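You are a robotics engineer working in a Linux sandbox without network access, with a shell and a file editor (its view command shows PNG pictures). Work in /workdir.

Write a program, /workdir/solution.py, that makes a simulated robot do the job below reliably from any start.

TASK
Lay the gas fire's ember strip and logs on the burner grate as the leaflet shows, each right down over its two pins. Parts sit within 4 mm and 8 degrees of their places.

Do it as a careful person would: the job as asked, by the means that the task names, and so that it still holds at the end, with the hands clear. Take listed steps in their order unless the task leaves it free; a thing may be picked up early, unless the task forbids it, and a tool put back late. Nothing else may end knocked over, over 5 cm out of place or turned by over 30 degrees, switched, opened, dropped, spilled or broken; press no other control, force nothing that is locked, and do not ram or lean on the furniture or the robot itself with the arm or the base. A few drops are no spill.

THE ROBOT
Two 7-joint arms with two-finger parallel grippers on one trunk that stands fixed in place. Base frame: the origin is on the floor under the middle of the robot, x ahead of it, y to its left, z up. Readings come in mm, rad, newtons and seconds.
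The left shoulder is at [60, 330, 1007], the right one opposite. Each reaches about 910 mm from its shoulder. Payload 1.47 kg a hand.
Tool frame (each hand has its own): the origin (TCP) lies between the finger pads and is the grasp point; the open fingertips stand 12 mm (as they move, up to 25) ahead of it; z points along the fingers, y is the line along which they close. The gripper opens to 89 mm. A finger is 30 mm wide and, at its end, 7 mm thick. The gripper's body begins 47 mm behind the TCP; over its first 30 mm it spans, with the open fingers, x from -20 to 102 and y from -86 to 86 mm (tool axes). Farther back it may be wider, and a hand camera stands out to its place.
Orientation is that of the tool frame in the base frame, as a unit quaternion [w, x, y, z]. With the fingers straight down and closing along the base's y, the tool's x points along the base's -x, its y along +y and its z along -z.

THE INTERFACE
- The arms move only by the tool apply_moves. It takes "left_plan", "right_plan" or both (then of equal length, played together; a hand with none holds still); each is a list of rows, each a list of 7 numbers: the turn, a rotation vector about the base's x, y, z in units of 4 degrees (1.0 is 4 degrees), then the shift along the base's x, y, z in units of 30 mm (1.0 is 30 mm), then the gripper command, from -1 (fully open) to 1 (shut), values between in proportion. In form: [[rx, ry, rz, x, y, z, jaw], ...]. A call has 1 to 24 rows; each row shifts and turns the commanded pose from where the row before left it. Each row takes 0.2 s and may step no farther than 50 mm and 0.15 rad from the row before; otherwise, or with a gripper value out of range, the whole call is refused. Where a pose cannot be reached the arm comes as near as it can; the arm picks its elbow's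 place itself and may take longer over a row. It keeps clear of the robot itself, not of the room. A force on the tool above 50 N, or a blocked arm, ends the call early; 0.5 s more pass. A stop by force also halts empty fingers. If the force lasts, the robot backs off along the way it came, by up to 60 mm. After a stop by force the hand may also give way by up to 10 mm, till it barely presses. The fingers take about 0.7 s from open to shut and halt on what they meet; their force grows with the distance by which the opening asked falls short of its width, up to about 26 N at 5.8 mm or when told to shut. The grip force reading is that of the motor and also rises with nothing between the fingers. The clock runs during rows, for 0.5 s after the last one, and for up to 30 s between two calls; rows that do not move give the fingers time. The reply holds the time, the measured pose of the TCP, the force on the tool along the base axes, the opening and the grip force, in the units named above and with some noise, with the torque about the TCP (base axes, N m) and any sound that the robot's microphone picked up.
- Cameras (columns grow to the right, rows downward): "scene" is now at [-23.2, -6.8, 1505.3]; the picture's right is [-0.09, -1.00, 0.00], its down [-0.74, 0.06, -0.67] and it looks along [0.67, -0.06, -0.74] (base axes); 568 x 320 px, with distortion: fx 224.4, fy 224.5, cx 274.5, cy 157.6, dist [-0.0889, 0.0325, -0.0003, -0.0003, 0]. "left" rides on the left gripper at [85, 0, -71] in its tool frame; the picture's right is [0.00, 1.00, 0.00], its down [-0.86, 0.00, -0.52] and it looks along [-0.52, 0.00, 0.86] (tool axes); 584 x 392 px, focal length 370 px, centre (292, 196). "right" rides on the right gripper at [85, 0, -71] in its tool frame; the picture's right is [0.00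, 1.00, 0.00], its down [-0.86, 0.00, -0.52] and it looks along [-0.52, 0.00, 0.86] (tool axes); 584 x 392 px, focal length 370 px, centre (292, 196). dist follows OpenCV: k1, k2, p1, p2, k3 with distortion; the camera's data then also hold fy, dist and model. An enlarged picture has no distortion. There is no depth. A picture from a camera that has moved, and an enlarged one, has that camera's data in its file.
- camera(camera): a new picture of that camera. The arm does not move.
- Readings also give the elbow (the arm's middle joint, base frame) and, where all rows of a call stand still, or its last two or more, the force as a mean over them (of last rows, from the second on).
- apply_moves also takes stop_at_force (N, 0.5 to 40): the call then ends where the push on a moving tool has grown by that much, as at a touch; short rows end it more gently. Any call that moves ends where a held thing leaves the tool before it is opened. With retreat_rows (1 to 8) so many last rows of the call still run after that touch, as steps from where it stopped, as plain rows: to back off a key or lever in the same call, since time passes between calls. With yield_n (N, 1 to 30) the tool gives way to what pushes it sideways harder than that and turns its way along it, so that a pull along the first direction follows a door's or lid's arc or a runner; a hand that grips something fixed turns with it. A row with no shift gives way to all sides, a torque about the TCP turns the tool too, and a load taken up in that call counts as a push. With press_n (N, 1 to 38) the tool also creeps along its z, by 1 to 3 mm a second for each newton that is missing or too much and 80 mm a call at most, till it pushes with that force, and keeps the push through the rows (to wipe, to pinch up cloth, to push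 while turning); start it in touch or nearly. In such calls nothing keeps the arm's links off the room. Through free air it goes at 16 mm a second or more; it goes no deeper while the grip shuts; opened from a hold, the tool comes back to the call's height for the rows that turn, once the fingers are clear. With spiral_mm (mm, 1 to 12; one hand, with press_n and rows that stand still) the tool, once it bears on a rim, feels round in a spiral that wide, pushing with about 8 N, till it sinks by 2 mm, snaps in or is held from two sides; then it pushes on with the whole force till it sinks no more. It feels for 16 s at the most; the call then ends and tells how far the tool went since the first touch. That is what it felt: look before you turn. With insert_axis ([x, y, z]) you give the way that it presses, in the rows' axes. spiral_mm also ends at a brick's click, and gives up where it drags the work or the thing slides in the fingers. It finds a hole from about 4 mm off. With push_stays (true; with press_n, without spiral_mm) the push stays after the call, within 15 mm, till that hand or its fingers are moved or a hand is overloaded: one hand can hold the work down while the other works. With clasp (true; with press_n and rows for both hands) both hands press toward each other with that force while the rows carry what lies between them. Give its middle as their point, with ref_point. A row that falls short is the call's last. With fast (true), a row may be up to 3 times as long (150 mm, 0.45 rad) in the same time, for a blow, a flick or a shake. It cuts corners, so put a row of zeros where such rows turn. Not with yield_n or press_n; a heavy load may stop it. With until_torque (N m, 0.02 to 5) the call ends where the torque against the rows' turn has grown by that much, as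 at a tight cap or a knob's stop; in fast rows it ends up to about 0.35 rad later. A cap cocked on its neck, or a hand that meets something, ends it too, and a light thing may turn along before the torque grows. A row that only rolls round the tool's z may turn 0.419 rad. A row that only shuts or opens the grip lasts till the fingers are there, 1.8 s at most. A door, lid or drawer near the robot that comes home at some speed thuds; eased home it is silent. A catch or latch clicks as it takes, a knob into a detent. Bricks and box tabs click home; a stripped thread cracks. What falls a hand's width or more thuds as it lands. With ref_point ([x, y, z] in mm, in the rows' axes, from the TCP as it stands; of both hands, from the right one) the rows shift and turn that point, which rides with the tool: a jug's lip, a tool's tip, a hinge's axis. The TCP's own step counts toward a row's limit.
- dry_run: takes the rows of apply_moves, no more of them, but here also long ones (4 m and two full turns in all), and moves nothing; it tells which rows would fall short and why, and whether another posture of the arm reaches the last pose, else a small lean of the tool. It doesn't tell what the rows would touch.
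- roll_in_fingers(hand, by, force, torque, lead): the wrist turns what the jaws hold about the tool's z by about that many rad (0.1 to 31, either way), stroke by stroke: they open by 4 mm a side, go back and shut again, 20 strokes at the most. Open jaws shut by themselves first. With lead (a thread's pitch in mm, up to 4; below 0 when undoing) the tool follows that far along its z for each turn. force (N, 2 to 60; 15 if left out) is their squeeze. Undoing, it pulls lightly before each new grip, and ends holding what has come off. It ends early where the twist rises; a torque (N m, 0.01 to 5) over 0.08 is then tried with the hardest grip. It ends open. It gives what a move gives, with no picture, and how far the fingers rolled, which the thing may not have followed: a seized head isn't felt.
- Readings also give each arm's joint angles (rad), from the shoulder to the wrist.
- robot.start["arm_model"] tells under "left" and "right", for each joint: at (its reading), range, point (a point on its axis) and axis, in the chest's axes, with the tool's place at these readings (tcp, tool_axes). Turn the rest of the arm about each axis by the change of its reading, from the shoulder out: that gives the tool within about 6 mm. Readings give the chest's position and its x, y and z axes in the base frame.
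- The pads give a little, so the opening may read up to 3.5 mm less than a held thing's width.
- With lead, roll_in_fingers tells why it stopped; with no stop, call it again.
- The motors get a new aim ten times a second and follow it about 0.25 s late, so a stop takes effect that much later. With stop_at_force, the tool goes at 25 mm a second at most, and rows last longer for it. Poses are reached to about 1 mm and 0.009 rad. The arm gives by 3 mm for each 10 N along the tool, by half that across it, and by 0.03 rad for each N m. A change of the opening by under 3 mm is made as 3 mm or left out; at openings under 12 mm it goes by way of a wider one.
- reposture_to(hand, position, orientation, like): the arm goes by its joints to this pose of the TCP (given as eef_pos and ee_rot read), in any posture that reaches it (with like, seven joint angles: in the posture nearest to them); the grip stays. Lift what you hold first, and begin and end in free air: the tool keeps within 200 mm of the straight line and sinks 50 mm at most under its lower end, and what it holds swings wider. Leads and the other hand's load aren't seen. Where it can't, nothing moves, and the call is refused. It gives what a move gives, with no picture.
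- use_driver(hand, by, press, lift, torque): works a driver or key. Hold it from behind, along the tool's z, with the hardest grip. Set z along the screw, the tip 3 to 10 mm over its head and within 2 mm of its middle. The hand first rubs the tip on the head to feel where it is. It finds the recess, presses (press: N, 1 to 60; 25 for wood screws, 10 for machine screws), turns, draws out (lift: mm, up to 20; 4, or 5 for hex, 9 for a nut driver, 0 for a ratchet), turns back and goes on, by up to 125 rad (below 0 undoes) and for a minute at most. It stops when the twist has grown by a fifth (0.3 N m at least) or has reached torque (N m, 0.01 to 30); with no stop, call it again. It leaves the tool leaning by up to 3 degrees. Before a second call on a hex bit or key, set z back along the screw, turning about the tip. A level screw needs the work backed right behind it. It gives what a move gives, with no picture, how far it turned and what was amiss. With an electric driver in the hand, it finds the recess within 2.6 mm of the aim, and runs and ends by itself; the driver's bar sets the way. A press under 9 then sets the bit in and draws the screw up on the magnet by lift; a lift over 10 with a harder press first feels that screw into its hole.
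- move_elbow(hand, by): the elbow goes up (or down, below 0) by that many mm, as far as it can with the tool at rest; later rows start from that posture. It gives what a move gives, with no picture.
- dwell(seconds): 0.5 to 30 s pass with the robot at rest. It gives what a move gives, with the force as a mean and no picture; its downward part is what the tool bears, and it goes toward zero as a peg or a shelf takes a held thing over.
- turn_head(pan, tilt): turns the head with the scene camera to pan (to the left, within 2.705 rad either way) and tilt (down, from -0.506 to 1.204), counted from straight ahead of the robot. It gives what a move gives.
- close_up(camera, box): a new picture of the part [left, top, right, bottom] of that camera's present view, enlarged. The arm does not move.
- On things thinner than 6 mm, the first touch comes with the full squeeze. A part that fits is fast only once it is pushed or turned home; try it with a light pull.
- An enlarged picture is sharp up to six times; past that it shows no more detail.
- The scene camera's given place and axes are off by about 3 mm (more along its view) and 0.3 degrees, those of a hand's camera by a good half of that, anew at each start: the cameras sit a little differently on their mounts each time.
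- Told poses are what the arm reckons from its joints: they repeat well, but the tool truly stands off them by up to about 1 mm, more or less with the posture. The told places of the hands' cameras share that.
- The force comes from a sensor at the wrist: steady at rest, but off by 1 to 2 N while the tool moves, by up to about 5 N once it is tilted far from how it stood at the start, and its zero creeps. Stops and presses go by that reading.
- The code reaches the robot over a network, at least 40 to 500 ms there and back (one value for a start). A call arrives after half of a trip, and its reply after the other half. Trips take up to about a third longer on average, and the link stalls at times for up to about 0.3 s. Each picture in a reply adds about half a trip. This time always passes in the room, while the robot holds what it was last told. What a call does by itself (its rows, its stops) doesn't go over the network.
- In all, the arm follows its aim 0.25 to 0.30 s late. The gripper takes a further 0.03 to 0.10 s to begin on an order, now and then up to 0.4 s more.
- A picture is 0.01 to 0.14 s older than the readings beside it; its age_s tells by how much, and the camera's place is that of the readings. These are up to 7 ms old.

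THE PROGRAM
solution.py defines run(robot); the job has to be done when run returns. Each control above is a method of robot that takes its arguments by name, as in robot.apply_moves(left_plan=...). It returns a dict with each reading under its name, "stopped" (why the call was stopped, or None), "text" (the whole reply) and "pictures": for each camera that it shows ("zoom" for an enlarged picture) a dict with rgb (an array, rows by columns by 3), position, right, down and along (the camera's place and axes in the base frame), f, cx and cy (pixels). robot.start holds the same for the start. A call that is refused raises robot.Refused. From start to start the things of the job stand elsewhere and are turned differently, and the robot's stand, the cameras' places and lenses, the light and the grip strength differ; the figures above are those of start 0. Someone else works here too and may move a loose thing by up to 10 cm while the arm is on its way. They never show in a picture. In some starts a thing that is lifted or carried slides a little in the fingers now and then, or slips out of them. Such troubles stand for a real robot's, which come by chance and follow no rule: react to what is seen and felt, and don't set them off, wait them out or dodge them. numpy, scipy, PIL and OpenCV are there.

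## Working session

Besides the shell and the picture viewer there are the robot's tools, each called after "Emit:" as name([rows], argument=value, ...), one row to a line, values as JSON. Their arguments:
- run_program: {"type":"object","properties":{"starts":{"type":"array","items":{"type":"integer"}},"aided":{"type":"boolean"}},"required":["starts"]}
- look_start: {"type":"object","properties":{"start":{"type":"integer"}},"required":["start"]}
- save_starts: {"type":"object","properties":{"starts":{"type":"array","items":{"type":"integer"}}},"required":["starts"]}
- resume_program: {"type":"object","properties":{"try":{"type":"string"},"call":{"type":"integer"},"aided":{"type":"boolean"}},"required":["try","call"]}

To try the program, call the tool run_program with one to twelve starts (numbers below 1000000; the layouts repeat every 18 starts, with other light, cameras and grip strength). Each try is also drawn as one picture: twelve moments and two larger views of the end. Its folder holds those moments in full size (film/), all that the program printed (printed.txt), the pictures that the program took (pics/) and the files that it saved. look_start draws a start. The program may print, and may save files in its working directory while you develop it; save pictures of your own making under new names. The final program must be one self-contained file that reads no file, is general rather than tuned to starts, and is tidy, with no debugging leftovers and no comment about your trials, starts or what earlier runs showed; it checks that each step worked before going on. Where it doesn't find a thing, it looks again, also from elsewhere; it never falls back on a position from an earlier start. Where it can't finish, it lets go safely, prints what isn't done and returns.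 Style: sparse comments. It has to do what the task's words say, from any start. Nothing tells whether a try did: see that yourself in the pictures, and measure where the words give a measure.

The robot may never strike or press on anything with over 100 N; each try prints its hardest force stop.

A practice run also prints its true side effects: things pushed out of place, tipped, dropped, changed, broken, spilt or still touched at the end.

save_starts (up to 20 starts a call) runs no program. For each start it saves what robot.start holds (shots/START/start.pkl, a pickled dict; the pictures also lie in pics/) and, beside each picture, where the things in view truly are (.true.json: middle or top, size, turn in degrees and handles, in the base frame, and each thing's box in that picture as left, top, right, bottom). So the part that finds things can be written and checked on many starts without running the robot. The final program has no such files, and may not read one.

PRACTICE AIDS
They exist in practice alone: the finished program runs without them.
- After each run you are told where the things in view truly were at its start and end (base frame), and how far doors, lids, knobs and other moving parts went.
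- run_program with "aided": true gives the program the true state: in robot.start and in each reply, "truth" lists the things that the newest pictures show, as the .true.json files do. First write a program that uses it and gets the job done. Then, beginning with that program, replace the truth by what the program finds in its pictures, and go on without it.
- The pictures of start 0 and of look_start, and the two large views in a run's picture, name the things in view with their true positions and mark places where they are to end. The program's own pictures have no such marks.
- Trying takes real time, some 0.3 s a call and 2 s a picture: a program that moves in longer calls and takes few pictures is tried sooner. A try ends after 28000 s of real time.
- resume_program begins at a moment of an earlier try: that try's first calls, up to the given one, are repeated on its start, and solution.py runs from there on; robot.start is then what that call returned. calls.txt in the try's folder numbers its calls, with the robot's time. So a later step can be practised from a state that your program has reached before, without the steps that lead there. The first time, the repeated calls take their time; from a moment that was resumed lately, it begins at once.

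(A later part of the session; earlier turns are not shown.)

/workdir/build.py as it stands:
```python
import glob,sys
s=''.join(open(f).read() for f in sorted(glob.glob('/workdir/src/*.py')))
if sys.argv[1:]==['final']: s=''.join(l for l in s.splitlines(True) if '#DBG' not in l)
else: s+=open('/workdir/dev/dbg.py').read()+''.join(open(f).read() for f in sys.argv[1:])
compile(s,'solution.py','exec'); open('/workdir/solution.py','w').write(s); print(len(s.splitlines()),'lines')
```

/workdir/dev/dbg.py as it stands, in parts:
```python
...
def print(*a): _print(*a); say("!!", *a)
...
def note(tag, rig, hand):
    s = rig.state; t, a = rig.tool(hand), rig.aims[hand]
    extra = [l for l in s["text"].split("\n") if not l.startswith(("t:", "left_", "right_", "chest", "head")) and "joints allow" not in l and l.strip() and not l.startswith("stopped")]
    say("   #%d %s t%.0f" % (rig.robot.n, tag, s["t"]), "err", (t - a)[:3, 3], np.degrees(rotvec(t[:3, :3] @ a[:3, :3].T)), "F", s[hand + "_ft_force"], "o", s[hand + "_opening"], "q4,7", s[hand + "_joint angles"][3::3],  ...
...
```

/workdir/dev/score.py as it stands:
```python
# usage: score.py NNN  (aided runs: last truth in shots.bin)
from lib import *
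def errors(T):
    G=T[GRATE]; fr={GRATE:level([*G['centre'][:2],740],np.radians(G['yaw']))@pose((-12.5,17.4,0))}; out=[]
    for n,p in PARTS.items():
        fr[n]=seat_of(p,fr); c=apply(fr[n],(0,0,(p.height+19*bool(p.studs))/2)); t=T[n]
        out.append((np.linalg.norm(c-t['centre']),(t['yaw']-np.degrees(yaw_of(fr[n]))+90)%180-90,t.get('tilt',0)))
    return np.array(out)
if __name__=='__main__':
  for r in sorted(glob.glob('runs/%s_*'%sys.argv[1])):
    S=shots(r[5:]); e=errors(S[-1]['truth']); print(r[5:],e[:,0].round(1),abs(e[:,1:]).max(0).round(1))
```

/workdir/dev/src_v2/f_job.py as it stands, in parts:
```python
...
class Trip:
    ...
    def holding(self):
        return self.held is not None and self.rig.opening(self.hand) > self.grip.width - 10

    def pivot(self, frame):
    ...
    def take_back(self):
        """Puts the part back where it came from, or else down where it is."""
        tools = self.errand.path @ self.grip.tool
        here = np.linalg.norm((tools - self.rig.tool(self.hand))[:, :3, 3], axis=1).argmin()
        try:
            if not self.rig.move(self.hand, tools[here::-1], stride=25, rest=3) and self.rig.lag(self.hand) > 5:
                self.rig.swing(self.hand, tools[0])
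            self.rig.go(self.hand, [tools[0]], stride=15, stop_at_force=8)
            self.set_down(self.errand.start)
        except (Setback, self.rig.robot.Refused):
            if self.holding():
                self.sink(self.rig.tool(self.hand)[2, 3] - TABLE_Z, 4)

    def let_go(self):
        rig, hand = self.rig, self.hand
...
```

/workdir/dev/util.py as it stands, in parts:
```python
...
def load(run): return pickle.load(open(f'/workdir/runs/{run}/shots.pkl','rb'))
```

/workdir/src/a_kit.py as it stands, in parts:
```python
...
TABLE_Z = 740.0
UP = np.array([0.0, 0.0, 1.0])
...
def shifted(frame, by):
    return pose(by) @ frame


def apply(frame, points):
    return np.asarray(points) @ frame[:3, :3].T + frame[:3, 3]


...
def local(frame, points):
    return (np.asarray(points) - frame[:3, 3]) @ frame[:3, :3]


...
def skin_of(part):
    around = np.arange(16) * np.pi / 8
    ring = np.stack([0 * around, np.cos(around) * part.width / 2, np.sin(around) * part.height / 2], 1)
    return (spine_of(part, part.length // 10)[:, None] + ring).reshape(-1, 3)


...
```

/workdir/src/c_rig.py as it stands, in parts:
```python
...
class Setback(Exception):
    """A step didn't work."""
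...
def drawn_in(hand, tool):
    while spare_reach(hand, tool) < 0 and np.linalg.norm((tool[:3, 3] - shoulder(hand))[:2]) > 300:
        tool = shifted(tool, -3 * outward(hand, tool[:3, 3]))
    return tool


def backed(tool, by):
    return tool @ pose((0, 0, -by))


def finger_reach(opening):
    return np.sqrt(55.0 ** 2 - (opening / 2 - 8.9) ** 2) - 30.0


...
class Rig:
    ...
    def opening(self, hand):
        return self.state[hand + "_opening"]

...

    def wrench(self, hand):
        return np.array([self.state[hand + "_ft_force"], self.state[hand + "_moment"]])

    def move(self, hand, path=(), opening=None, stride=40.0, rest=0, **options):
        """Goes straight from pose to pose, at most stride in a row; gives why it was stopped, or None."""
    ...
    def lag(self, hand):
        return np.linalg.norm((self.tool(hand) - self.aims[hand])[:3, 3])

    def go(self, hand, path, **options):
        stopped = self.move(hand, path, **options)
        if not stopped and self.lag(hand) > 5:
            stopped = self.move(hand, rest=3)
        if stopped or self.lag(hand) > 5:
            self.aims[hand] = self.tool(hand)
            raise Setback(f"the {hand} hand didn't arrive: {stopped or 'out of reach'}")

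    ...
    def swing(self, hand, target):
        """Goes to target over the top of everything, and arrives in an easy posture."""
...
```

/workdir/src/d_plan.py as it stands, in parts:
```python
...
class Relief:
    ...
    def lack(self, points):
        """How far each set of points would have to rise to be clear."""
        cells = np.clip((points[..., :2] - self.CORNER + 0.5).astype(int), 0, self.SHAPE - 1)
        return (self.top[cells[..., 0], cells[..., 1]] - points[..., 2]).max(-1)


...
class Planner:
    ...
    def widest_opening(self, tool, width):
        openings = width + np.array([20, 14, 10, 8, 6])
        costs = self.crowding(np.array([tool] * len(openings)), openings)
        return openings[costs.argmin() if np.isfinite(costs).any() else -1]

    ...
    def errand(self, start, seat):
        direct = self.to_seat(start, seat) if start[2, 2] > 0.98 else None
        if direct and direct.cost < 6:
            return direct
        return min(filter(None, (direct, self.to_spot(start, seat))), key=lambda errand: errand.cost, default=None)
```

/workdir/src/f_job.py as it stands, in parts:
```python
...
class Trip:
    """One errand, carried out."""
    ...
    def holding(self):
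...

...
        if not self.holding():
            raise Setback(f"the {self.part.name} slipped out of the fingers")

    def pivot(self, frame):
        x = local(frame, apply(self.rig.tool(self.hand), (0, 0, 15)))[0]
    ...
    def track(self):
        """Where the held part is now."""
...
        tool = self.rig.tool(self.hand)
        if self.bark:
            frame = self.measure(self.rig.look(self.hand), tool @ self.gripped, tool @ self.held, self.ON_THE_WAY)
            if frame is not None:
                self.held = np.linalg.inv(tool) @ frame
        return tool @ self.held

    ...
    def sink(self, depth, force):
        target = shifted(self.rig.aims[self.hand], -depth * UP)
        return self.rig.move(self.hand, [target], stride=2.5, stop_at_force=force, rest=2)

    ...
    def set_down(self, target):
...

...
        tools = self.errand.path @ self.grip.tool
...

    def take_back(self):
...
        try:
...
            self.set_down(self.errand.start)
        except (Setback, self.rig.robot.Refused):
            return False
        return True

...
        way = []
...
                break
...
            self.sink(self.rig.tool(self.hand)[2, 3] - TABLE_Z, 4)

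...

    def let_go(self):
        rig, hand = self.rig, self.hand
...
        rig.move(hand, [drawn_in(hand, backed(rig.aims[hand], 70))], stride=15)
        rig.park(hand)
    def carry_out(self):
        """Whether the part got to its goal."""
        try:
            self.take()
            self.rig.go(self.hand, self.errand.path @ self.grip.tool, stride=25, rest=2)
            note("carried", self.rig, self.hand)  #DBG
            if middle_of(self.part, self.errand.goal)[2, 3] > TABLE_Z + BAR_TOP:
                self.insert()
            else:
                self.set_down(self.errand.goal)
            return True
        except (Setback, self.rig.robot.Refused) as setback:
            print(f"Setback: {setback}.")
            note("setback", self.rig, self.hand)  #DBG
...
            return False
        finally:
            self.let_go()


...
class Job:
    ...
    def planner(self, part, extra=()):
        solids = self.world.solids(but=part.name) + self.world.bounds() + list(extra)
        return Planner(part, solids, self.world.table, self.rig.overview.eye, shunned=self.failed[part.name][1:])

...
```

View /workdir/dev/v2.png

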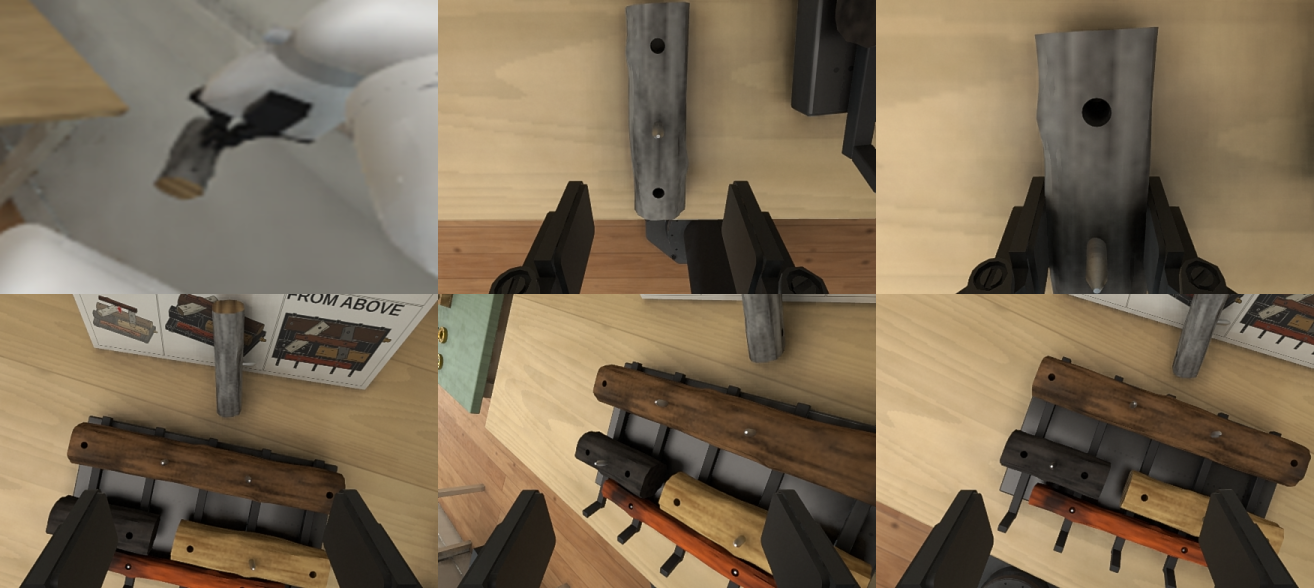

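```bash
cd /workdir && python3 - <<'EOF'
p='src/f_job.py'; s=open(p).read()
def rep(old,new):
    global s
    assert s.count(old)==1,old
    s=s.replace(old,new)
if 'def lower_snagged' not in s:
    rep('''    def take_back(self):
        """Puts the part back where it came from, or else down where it is."""
        tools = self.errand.path @ self.grip.tool
        here = np.linalg.norm((tools - self.rig.tool(self.hand))[:, :3, 3], axis=1).argmin()
        try:
            if not self.rig.move(self.hand, tools[here::-1], stride=25, rest=3) and self.rig.lag(self.hand) > 5:
                self.rig.swing(self.hand, tools[0])
            self.rig.go(self.hand, [tools[0]], stride=15, stop_at_force=8)
            self.set_down(self.errand.start)
        except (Setback, self.rig.robot.Refused):
            if self.holding():
                self.sink(self.rig.tool(self.hand)[2, 3] - TABLE_Z, 4)

    def let_go(self):
        rig, hand = self.rig, self.hand
        width = rig.opening(hand) if rig.openings[hand] == 0 and rig.opening(hand) > 10 else 0
        if width:
            rig.move(hand, opening=self.planner.widest_opening(rig.tool(hand), width), rest=1)
''','''    def way_back(self):
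        tools = self.errand.path @ self.grip.tool
        return tools[np.linalg.norm((tools - self.rig.tool(self.hand))[:, :3, 3], axis=1).argmin()::-1]

    def take_back(self):
        """Whether the part could be put back where it came from."""
        tools = self.way_back()
        try:
            if not self.rig.move(self.hand, tools, stride=25, rest=3) and self.rig.lag(self.hand) > 5:
                self.rig.swing(self.hand, tools[-1])
            self.check_hold()
            self.rig.go(self.hand, [tools[-1]], stride=15, stop_at_force=8)
            self.set_down(self.errand.start)
        except (Setback, self.rig.robot.Refused):
            return False
        return True

    def lower_snagged(self):
        """Lets down a part that may hang by no more than a stud, at the first free place on the way back."""
        way = []
        for tool in self.way_back():
            way.append(drawn_in(self.hand, shifted(tool, self.part.height * UP)))
            below = apply(tool @ self.gripped, skin_of(self.part)) * (1, 1, 0) + (TABLE_Z + 15) * UP
            if self.planner.wide.lack(below) < 0:
                break
        if len(way) > 1:
            self.rig.move(self.hand, way, stride=10, stop_at_force=8, rest=2)
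        if self.rig.pinching(self.hand):
            self.sink(self.rig.tool(self.hand)[2, 3] - TABLE_Z, 4)

    def put_away(self):
        self.rig.move(self.hand, rest=3)
        if not (self.holding() and self.take_back()) and self.rig.pinching(self.hand):
            self.lower_snagged()

    def let_go(self):
        rig, hand = self.rig, self.hand
        if rig.pinching(hand):
            rig.move(hand, opening=self.planner.widest_opening(rig.tool(hand), rig.opening(hand)), rest=1)
''')
    rep('''            if self.holding():
                self.take_back()
            return False
''','''            if self.held is not None:
                self.put_away()
                note("put away", self.rig, self.hand)  #DBG
            return False
''')
    rep('''        return self.held is not None and self.rig.opening(self.hand) > self.grip.width - 10
''','''        return self.rig.opening(self.hand) > self.grip.width - 10

    def check_hold(self):
        if not self.holding():
            raise Setback(f"the {self.part.name} slipped out of the fingers")
''')
    rep('''        if not self.holding():
            raise Setback(f"the {self.part.name} slipped out of the fingers")
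        tool = self.rig.tool(self.hand)
''','''        self.check_hold()
        tool = self.rig.tool(self.hand)
''')
    open(p,'w').write(s)
    p='src/c_rig.py'; s=open(p).read()
    rep('''    def wrench(self, hand):''','''    def pinching(self, hand):
        """Whether the fingers are shut on anything at all."""
        return self.openings[hand] == 0 and self.opening(hand) > 1.5

    def wrench(self, hand):''')
    open(p,'w').write(s)
EOF
cat > dev/e13.py <<'EOF'

# experiment: the first trip of each studded part takes it by the stud, carries it part of the way and gives up
_DONE = set(); _take = Trip.take
def _snag(self):
    _take(self)
    p = self.part
    if p.studs != (0,) or p.name in _DONE: return
    rig, hand = self.rig, self.hand
    frame = rig.tool(hand) @ self.held
    stud = local(rig.tool(hand), apply(frame, (0, 0, p.height + 3)))
    if abs(stud[1]) > 3 or abs(stud[0]) > 12: return
    _DONE.add(p.name)
    rig.move(hand, opening=self.grip.width + 8, rest=1)
    up = finger_reach(7) - stud[2] + 16 * abs(self.grip.tool[0, 2])
    rig.move(hand, [backed(rig.aims[hand], up)], stride=10, rest=1)
    rig.move(hand, opening=0, rest=1); note("by the stud", rig, hand)
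    tools = self.errand.path @ self.grip.tool
    k = max(2, int(len(tools) * (0.95, 0.5, 0.15, 0.8)[len(_DONE) % 4]))
    rig.move(hand, [drawn_in(hand, shifted(t, UP * (up - 12))) for t in tools[:k]], stride=20)
    raise Setback("experiment: snagged")
Trip.take = _snag
EOF
python3 build.py dev/e13.py; awk '$2>60 {printf "%s:%s:%s ",$1,int($2),substr($4,1,3)}' runs/026_start105/calls.txt | cut -c1-1500
```

```text
1757 lines
35:60:rep 36:61:app 37:62:cam 38:69:rep 39:70:app 40:71:cam 41:75:rep 42:77:clo 43:78:clo 44:78:clo 45:79:clo 46:79:clo 47:80:clo 48:80:clo 49:81:clo 50:87:rep 51:89:app 52:89:cam 53:92:rep 54:95:rep 55:97:app 56:98:cam 57:100:rep 58:104:rep 59:106:app 60:106:cam 61:107:clo 62:108:app 63:113:app 64:114:app 65:115:cam 66:116:clo 67:122:app 68:125:app 69:126:cam 70:127:clo 71:130:app 72:130:cam 73:132:clo 74:135:app 75:136:cam 76:137:clo 77:139:app 78:141:app 79:142:app 80:146:rep 81:146:clo 82:147:clo 83:147:clo 84:148:clo 85:148:clo 86:149:clo 87:150:clo 88:150:clo 89:151:clo 90:154:rep 91:155:app 92:156:cam 93:158:rep 94:159:app 95:160:cam 96:162:rep 97:164:app 98:164:cam 99:167:rep 100:175:rep 101:178:app 102:178:cam 103:179:clo 104:181:app 105:186:app 106:188:app 107:188:cam 108:190:clo 109:196:app 110:198:app 111:199:cam 112:200:clo 113:203:app 114:203:cam 115:205:clo 116:208:app 117:209:cam 118:210:clo 119:212:app 120:214:app 121:215:app 122:219:rep 123:219:clo 124:220:clo 125:220:clo 126:221:clo 127:221:clo 128:222:clo 129:223:clo 130:223:clo 131:224:clo 132:227:rep 133:229:app 134:229:cam 135:231:rep 136:233:app 137:233:cam 138:235:rep 139:237:app 140:237:cam 141:241:rep 142:246:rep 143:248:app 144:249:cam 145:249:clo 146:252:app 147:256:app 148:258:app 149:258:cam 150:260:clo 151:266:app 152:267:app 153:268:cam 154:269:clo 155:272:app 156:272:cam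 157:274:clo 158:276:app 159:276:cam 160:278:clo 161:280:app 162:280:cam 163:282:clo 164:284:app 165:285:app 166:286:cam 167
```

Emit:
run_program(starts=[105,102,86,88], aided=true)

```text
start 105: the program ran to its end; ended at 821 s after 475 calls; force stops 0; side effects: none; picture: runs/027_start105/film.png
truly, at the start (base frame, mm): burner grate middle [652.0, -153.0, 778.0], turned -92.0 degrees; ember strip middle [704.0, 186.0, 751.0], turned 0.0 degrees; long oak log middle [710.0, 99.0, 773.0], turned -1.0 degrees; charred log middle [645.0, -679.0, 773.0], turned -125.0 degrees; split log middle [720.0, -420.0, 773.0], turned 1.0 degrees; birch log middle [623.0, -549.0, 767.0], turned 1.0 degrees; grey log middle [694.0, 297.0, 767.0], turned 57.0 degrees; thin branch middle [815.0, -260.0, 753.0], turned 92.0 degrees
truly, at the end (base frame, mm): burner grate middle [652.0, -153.0, 778.0], turned -92.0 degrees; ember strip middle [587.0, -139.0, 801.0], turned -92.0 degrees; long oak log middle [733.0, -143.0, 823.0], turned 88.0 degrees; charred log middle [641.0, -28.0, 823.0], turned -91.0 degrees; split log middle [636.0, -215.0, 823.0], turned -92.0 degrees; birch log middle [688.0, -60.0, 865.0], turned -35.0 degrees; grey log middle [684.0, -205.0, 865.0], turned 13.0 degrees; thin branch middle [686.0, -132.0, 887.0], turned 88.0 degrees
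Setback: experiment: snagged.
Setback: experiment: snagged.
Setback: experiment: snagged.
Setback: experiment: snagged.
All seven parts are down over their pins.
laid 7 calls 475 real 782

start 102: the program ran to its end; ended at 890 s after 538 calls; force stops 0; side effects: none; picture: runs/027_start102/film.png
truly, at the start (base frame, mm): burner grate middle [708.0, -103.0, 778.0], turned -84.0 degrees; ember strip middle [668.0, 255.0, 751.0], turned 6.0 degrees; long oak log middle [710.0, 145.0, 773.0], turned 0.0 degrees; charred log middle [633.0, -613.0, 773.0], turned -18.0 degrees; split log middle [735.0, -348.0, 773.0], turned 1.0 degrees; birch log middle [618.0, -453.0, 767.0], turned 174.0 degrees; grey log middle [648.0, 421.0, 767.0], turned 125.0 degrees; thin branch middle [854.0, -489.0, 753.0], turned 176.0 degrees
truly, at the end (base frame, mm): burner grate middle [708.0, -103.0, 778.0], turned -84.0 degrees; ember strip middle [642.0, -98.0, 801.0], turned 97.0 degrees; long oak log middle [787.0, -83.0, 823.0], turned 96.0 degrees; charred log middle [680.0, 19.0, 823.0], turned 96.0 degrees; split log middle [698.0, -168.0, 823.0], turned -84.0 degrees; birch log middle [731.0, -6.0, 865.0], turned 153.0 degrees; grey log middle [746.0, -151.0, 865.0], turned -160.0 degrees; thin branch middle [739.0, -78.0, 887.0], turned -84.0 degrees
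Setback: the left hand didn't arrive: stopped in row 6 (left hand): the held thing left the tool; the commanded pose is now the measured one.
Setback: experiment: snagged.
Setback: experiment: snagged.
Setback: experiment: snagged.
Setback: experiment: snagged.
Setback: the left hand didn't arrive: stopped in row 8 (left hand): the held thing left the tool; the commanded pose is now the measured one.
All seven parts are down over their pins.
laid 7 calls 538 real 846

start 86: the program ran to its end; ended at 629 s after 462 calls; force stops 0; side effects: none; picture: runs/027_start86/film.png
truly, at the start (base frame, mm): burner grate middle [742.0, -118.0, 778.0], turned -6.0 degrees; ember strip middle [715.0, 241.0, 751.0], turned 4.0 degrees; long oak log middle [752.0, 129.0, 773.0], turned 12.0 degrees; charred log middle [593.0, -599.0, 773.0], turned -47.0 degrees; split log middle [626.0, -330.0, 773.0], turned -14.0 degrees; birch log middle [610.0, -425.0, 767.0], turned -5.0 degrees; grey log middle [750.0, 385.0, 767.0], turned 85.0 degrees; thin branch middle [903.0, -485.0, 753.0], turned -174.0 degrees
truly, at the end (base frame, mm): burner grate middle [742.0, -118.0, 778.0], turned -6.0 degrees; ember strip middle [722.0, -181.0, 801.0], turned -6.0 degrees; long oak log middle [739.0, -37.0, 823.0], turned -6.0 degrees; charred log middle [617.0, -120.0, 823.0], turned -6.0 degrees; split log middle [803.0, -140.0, 823.0], turned -6.0 degrees; birch log middle [652.0, -76.0, 865.0], turned 51.0 degrees; grey log middle [795.0, -91.0, 865.0], turned 99.0 degrees; thin branch middle [724.0, -84.0, 887.0], turned 174.0 degrees
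Setback: experiment: snagged.
Setback: experiment: snagged.
Setback: experiment: snagged.
Setback: experiment: snagged.
All seven parts are down over their pins.
laid 7 calls 462 real 654

start 88: the program ran to its end; ended at 752 s after 485 calls; force stops 0; side effects: none; picture: runs/027_start88/film.png
truly, at the start (base frame, mm): burner grate middle [700.0, -109.0, 778.0], turned -89.0 degrees; ember strip middle [733.0, 240.0, 751.0], turned 2.0 degrees; long oak log middle [750.0, 147.0, 773.0], turned -6.0 degrees; charred log middle [753.0, -577.0, 773.0], turned 86.0 degrees; split log middle [641.0, -358.0, 773.0], turned 176.0 degrees; birch log middle [716.0, -455.0, 767.0], turned 0.0 degrees; grey log middle [713.0, 334.0, 767.0], turned -33.0 degrees; thin branch middle [878.0, -368.0, 753.0], turned 180.0 degrees
truly, at the end (base frame, mm): burner grate middle [700.0, -109.0, 778.0], turned -89.0 degrees; ember strip middle [634.0, -99.0, 801.0], turned -89.0 degrees; long oak log middle [781.0, -96.0, 823.0], turned -89.0 degrees; charred log middle [682.0, 15.0, 823.0], turned 91.0 degrees; split log middle [686.0, -173.0, 823.0], turned -89.0 degrees; birch log middle [731.0, -15.0, 865.0], turned -32.0 degrees; grey log middle [734.0, -159.0, 865.0], turned 15.0 degrees; thin branch middle [733.0, -87.0, 887.0], turned -89.0 degrees
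Setback: experiment: snagged.
Setback: experiment: snagged.
Setback: experiment: snagged.
Setback: experiment: snagged.
All seven parts are down over their pins.
laid 7 calls 485 real 735
```

```bash
cd /workdir; for r in runs/027_*; do echo $r; grep -E "by the stud|setback t|put away| found " $r/log.txt | sed -E 's/err \[[^]]*\] \[[^]]*\] //; s/q4,7 \[[^]]*\]//; s/clarity.*true/true/' | cut -c1-110; done; python3 dev/score.py 027; grep -A4 " left cost" runs/027_start105/log.txt | grep -v like | cut -c1-150; for r in runs/026_start105; do awk '$1>165 {printf "%s%s", substr($4,1,1)=="c"?substr($4,2,1):toupper(substr($4,1,1)), ($1%20==0?" "$1":":"")}' $r/calls.txt; done
```

```text
runs/027_start102
   #67 setback t115 F [0.2, -0.3, 0.3] o 0.0  stopped in row 6 (left hand): the held thing left the tool; the 
   #68 put away t116 F [-0.2, 0.0, -0.1] o 0.0   
  found ember strip [672.9 237.8 751. ] roll 0 pitch 0 true(-0.0 -0.8 0.0 yaw 0.1 tilt 0)
   #175 by the stud t292 F [-0.1, -0.1, 0.2] o 6.9   
   #176 setback t295 F [-0.3, -1.0, -1.8] o 6.9   
   #180 put away t310 F [0.1, 0.0, 0.0] o 6.9  stopped in row 4 (right hand): the force on the tool changed by
  found split log [ 739.6 -330.4  764. ] roll 0 pitch 0 true(-0.5 -0.7 -0.5 yaw 0.3 tilt 0)
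   #249 by the stud t418 F [0.1, 0.1, 0.2] o 6.9   
   #250 setback t420 F [-0.3, -0.1, -0.8] o 6.9   
   #252 put away t425 F [0.4, -0.2, 0.2] o 6.9  stopped in row 9 (right hand): the force on the tool changed b
  found charred log [ 628.9 -532.9  764. ] roll 0 pitch 0 true(-0.9 -1.1 -0.5 yaw -0.0 tilt 0)
   #318 by the stud t533 F [0.6, 0.2, -0.6] o 6.9   
   #319 setback t537 F [0.2, 0.1, -1.4] o 6.9   
   #321 put away t541 F [0.3, 0.1, -0.8] o 6.9  stopped in row 6 (left hand): the force on the tool changed by
  found grey log [610.7 233.4 758. ] roll 0 pitch 0 true(0.4 -0.3 -0.5 yaw -0.2 tilt 0)
   #389 by the stud t645 F [0.4, 0.1, -0.1] o 6.9   
   #391 setback t654 F [0.5, -0.2, -1.1] o 6.9   
   #394 put away t667 F [0.3, 0.1, 0.0] o 0.0  stopped in row 4 (right hand): the held thing left the tool; th
  found birch log [ 617.3 -222.2  804.7] roll 37 pitch 36 true(0.4 -0.5 0.3 yaw -0.1 tilt 52)
   #452 setback t762 F [0.2, 0.2, -1.4] o 0.0  stopped in row 8 (left hand): the held thing left the tool; the
   #453 put away t764 F [-0.1, 0.1, -1.2] o 0.0   
  found birch log [658.8 130.4 758. ] roll 0 pitch 0 true(0.2 -0.4 -0.5 yaw 0.3 tilt 0)
runs/027_start105
   #140 by the stud t238 F [-0.5, 0.4, 0.1] o 6.8   
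   #141 setback t242 F [-0.4, -0.4, -1.4] o 6.8   
   #145 put away t256 F [-0.3, -0.1, 0.1] o 6.8  stopped in row 4 (right hand): the force on the tool changed 
  found split log [ 707.4 -395.5  764. ] roll 0 pitch 0 true(0.8 -0.2 -0.5 yaw -0.6 tilt 0)
   #214 by the stud t367 F [-0.2, -0.2, 0.3] o 6.8   
   #215 setback t370 F [-0.3, -0.6, -0.9] o 6.8   
   #218 put away t381 F [0.2, -0.1, -0.1] o 6.8  stopped in row 21 (right hand): the force on the tool changed
  found charred log [ 641.2 -666.5  764. ] roll 0 pitch 0 true(-0.5 -0.1 -0.5 yaw 0.1 tilt 0)
   #287 by the stud t496 F [0.5, 0.2, -0.2] o 6.8   
   #288 setback t499 F [0.8, 0.2, -0.1] o 0.0  stopped in row 8 (left hand): the held thing left the tool; the
   #289 put away t500 F [0.7, 0.5, 0.4] o 0.0   
  found grey log [669.5 251.1 758. ] roll 0 pitch 0 true(-0.3 0.3 -0.5 yaw -0.3 tilt 0)
   #355 by the stud t605 F [-0.3, -0.1, -0.3] o 6.8   
   #357 setback t614 F [-0.3, -0.3, -1.1] o 6.8   
   #362 put away t641 F [-0.5, 0.1, 0.1] o 6.8  stopped in row 6 (right hand): the force on the tool changed b
  found birch log [ 645.4 -378.5  758. ] roll 0 pitch 0 true(0.7 -0.3 -0.5 yaw 0.0 tilt 0)
runs/027_start86
   #133 by the stud t182 F [0.5, -0.3, 0.9] o 6.8   
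   #134 setback t185 F [0.8, -0.8, -1.2] o 6.8   
   #138 put away t199 F [1.0, -0.7, 0.3] o 6.8  stopped in row 9 (right hand): the force on the tool changed b
  found split log [ 673.4 -296.7  764. ] roll 0 pitch 0 true(0.6 -0.1 -0.5 yaw 0.0 tilt 0)
   #203 by the stud t278 F [0.6, 0.1, -0.4] o 6.8   
   #204 setback t280 F [0.2, -0.2, -1.8] o 6.8   
   #206 put away t283 F [0.2, 0.0, -0.2] o 6.8  stopped in row 7 (right hand): the force on the tool changed b
  found charred log [ 590.1 -542.3  764. ] roll 0 pitch 0 true(-0.3 0.1 -0.5 yaw 0.4 tilt 0)
   #272 by the stud t368 F [0.1, 0.8, 0.4] o 6.8   
   #273 setback t372 F [0.0, 0.8, -0.2] o 6.8   
   #275 put away t375 F [0.5, 0.4, 0.8] o 6.8  stopped in row 7 (left hand): the force on the tool changed by 
  found grey log [683.8 190.  758. ] roll 0 pitch 0 true(0.0 -0.8 -0.5 yaw 0.4 tilt 0)
   #368 by the stud t498 F [0.8, 0.2, 0.0] o 6.8   
   #370 setback t505 F [0.2, -0.4, -1.1] o 6.8   
   #375 put away t525 F [0.2, 0.1, 0.4] o 6.8  stopped in row 11 (right hand): the force on the tool changed b
  found birch log [ 626.  -302.2  758. ] roll 0 pitch 0 true(-0.2 -0.8 -0.5 yaw -0.3 tilt 0)
runs/027_start88
   #137 by the stud t212 F [0.4, 0.0, 0.0] o 6.8   
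   #138 setback t216 F [0.2, -0.1, -1.8] o 6.8   
   #142 put away t231 F [-0.1, 0.1, -0.2] o 6.8  stopped in row 6 (right hand): the force on the tool changed 
  found split log [ 640.4 -342.7  764. ] roll 0 pitch 0 true(-1.4 0.0 -0.5 yaw 0.3 tilt 0)
  found charred log [ 706.6 -620.6  764. ] roll 0 pitch 0 true(0.6 0.6 -0.5 yaw 0.4 tilt 0)
   #247 by the stud t376 F [0.4, 0.0, -0.3] o 6.8   
   #248 setback t378 F [0.1, -0.1, -1.5] o 6.8   
   #251 put away t389 F [0.6, 0.0, 0.2] o 6.8  stopped in row 24 (right hand): the force on the tool changed b
  found charred log [ 702.7 -565.6  764. ] roll 0 pitch 0 true(0.4 0.9 -0.5 yaw -0.1 tilt 0)
   #317 by the stud t490 F [0.0, -0.1, -0.2] o 6.8   
   #318 setback t494 F [0.1, 0.1, -0.7] o 6.8   
   #320 put away t497 F [0.5, 0.1, -0.1] o 6.8  stopped in row 7 (left hand): the force on the tool changed by
  found grey log [628.5 215.  758. ] roll 0 pitch 0 true(-0.5 -0.1 -0.5 yaw 0.4 tilt 0)
   #391 by the stud t597 F [-0.1, -0.6, 0.4] o 6.8   
   #393 setback t605 F [0.5, 0.2, -1.8] o 6.8   
   #398 put away t632 F [0.0, -0.2, -0.1] o 6.8  stopped in row 18 (right hand): the force on the tool changed
  found birch log [ 731.4 -419.9  758. ] roll 0 pitch 0 true(-1.4 -0.1 -0.5 yaw -0.3 tilt 0)
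027_start102 [0.7 1.  1.9 0.9 1.8 0.7 0.8] [1. 0.]
027_start105 [0.8 0.6 1.6 0.7 1.5 0.7 0.6] [1. 0.]
027_start86 [1.  1.2 0.7 1.1 0.6 0.6 0.9] [0.4 0. ]
027_start88 [1.4 1.2 1.4 1.  0.9 0.6 0.8] [0.6 0. ]
ember strip left cost 3.0 f+1 o+25 p+10 r+0 d7 to [ 587.2 -138.9  790. ] -91
   #59 lookout t103 err [ 0.6 -0.1  0.2] [ 0.2 -0.1 -0.2] F [0.1, 0.1, -0.2] o 48.3 q4,7 [1.497, 0.255]  
   #63 down t112 err [-0.1 -0.2 -0.1] [ 0.2 -0.1 -0.3] F [0.1, 0.4, -0.3] o 48.3 q4,7 [1.438, 0.257]  
   #64 shut 28.0 t113 err [ 0.1 -0.3  0.3] [ 0.2 -0.2 -0.3] F [0.2, 0.4, 0.0] o 27.5 q4,7 [1.438, 0.257]  
--
grey log left cost 3.6 f+1 o+0 p-0 r-0 d13 to [640. 200. 740.] 60
   #277 lookout t480 err [ 0.5 -0.   0.1] [ 0.1  0.1 -0.2] F [0.7, 0.3, 0.4] o 58.9 q4,7 [1.41, 1.044]  
   #281 down t487 err [ 0.6  0.2 -0.6] [ 0.1 -0.1  0.2] F [0.8, 0.0, 0.0] o 58.9 q4,7 [1.471, 1.049]  
   #282 shut 39.0 t489 err [ 0.5  0.2 -0.6] [ 0.1 -0.1  0.2] F [0.5, -0.4, 0.0] o 39.2 q4,7 [1.471, 1.049]  
alAAalAAalAAARl 180:llllllllRAaRAaRAaRRA 200:alAAAalAAalAalAalAAA 220:RllllllllRAalAAAalAA 240:AARllllllllRAaRlRAaR 260:AaRAaRRAaRRAaRlRAaAR 280:AaRAaRRAalAAAalAalAA 300:AAARllllllllRAalAAAa 320:lAAalAalAalAAARlllll 340:lllRAalAAAalAAalAalA 360:alAAARllllllllRAalAA 380:AalAAalAAAAARlllllll 400:llRAaARAaRAaARRAalAA 420:AalAAARlllllllllRAaA 440:RAaRAaARRAalAAAalAAa 460:lAalAalAAARllllllll
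```

```bash
cd /workdir && ls runs/026_start105/pics | grep png | awk -F_ '$1>=265 && $1<=335' | tr '\n' ' '; ls runs/026_start105/film; sed -n '239,244p' runs/026_start105/calls.txt; python3 -c "
import json,glob
print(json.load(open(sorted(glob.glob('/workdir/runs/026_start105/pics/28*_zoom.json'))[0])))"
```

```text
265_zoom.png 266_zoom.png 269_left.png 270_zoom.png 275_left.png 276_zoom.png 283_zoom.png 284_zoom.png 285_zoom.png 286_zoom.png 287_zoom.png 288_zoom.png 289_zoom.png 290_zoom.png 293_right.png 295_zoom.png 298_right.png 302_right.png 305_right.png 309_right.png 313_left.png 316_zoom.png 319_left.png 323_left.png 326_left.png 331_left.png 332_zoom.png 00_0s.png
01_41s.png
02_69s.png
03_104s.png
04_154s.png
05_197s.png
06_274s.png
07_339s.png
08_470s.png
09_650s.png
10_727s.png
11_817s.png
239 413.9 s apply_moves
240 415.4 s apply_moves
241 417.4 s apply_moves
242 418.9 s apply_moves
243 422.1 s reposture_to
244 422.5 s close_up
{'position': [-21.8, -8.1, 1507.7], 'right': [-0.1014, -0.9949, 0.0], 'down': [-0.7146, 0.0728, -0.6957], 'along': [0.6922, -0.0705, -0.7183], 'f': 1062.0, 'cx': -338.1, 'cy': 106.6, 'age_s': 0.117}
```

```bash
cd /workdir && python3 - <<'EOF'
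import cv2,numpy as np
d='/workdir/runs/026_start105/pics/'
N=['275_left','285_zoom','286_zoom','295_zoom','313_left','316_zoom']
ims=[cv2.putText(cv2.resize(cv2.imread(d+n+'.png'),(438,294),interpolation=cv2.INTER_AREA),n,(5,15),0,.5,(0,0,255)) for n in N]
cv2.imwrite('/workdir/dev/v3.png',np.vstack([np.hstack(ims[:3]),np.hstack(ims[3:6])]))
EOF
```

```text
(no output)
```

View /workdir/dev/v3.png

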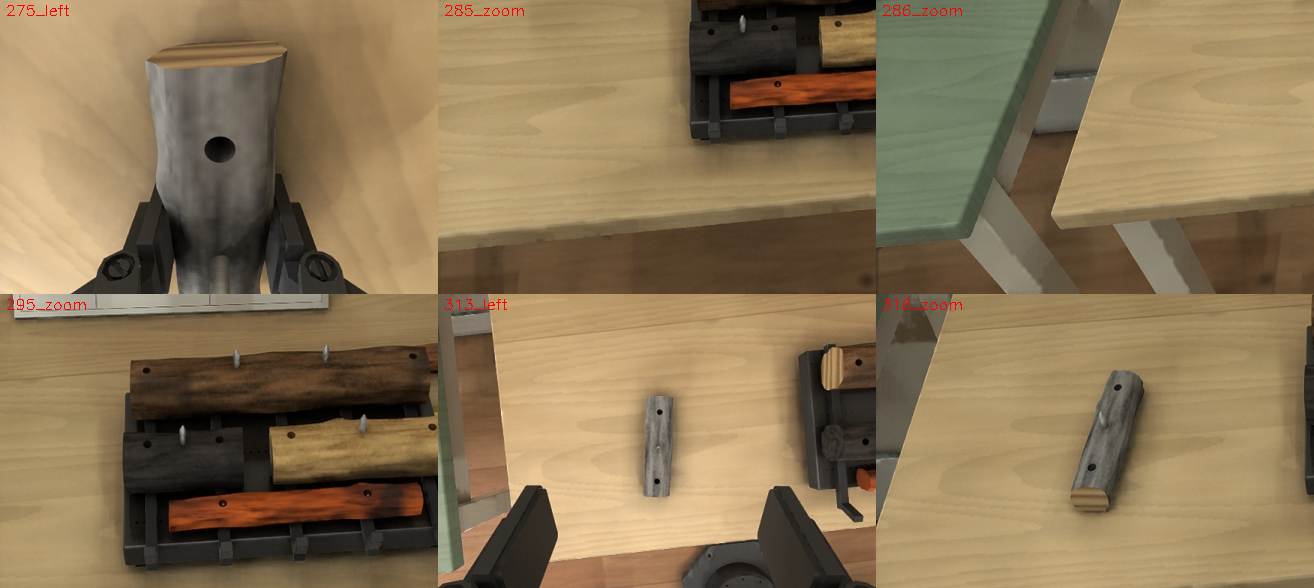

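```bash
cd /workdir && sed -i "s/{stopped or 'out of reach'}/{stopped or 'it fell short'}/" src/c_rig.py && python3 build.py final && awk 'length>120{print FNR": "$0}' solution.py; grep -c "DBG\|truth\|experiment" solution.py; cp solution.py dev/final_028.py
```

```text
1656 lines
0
```

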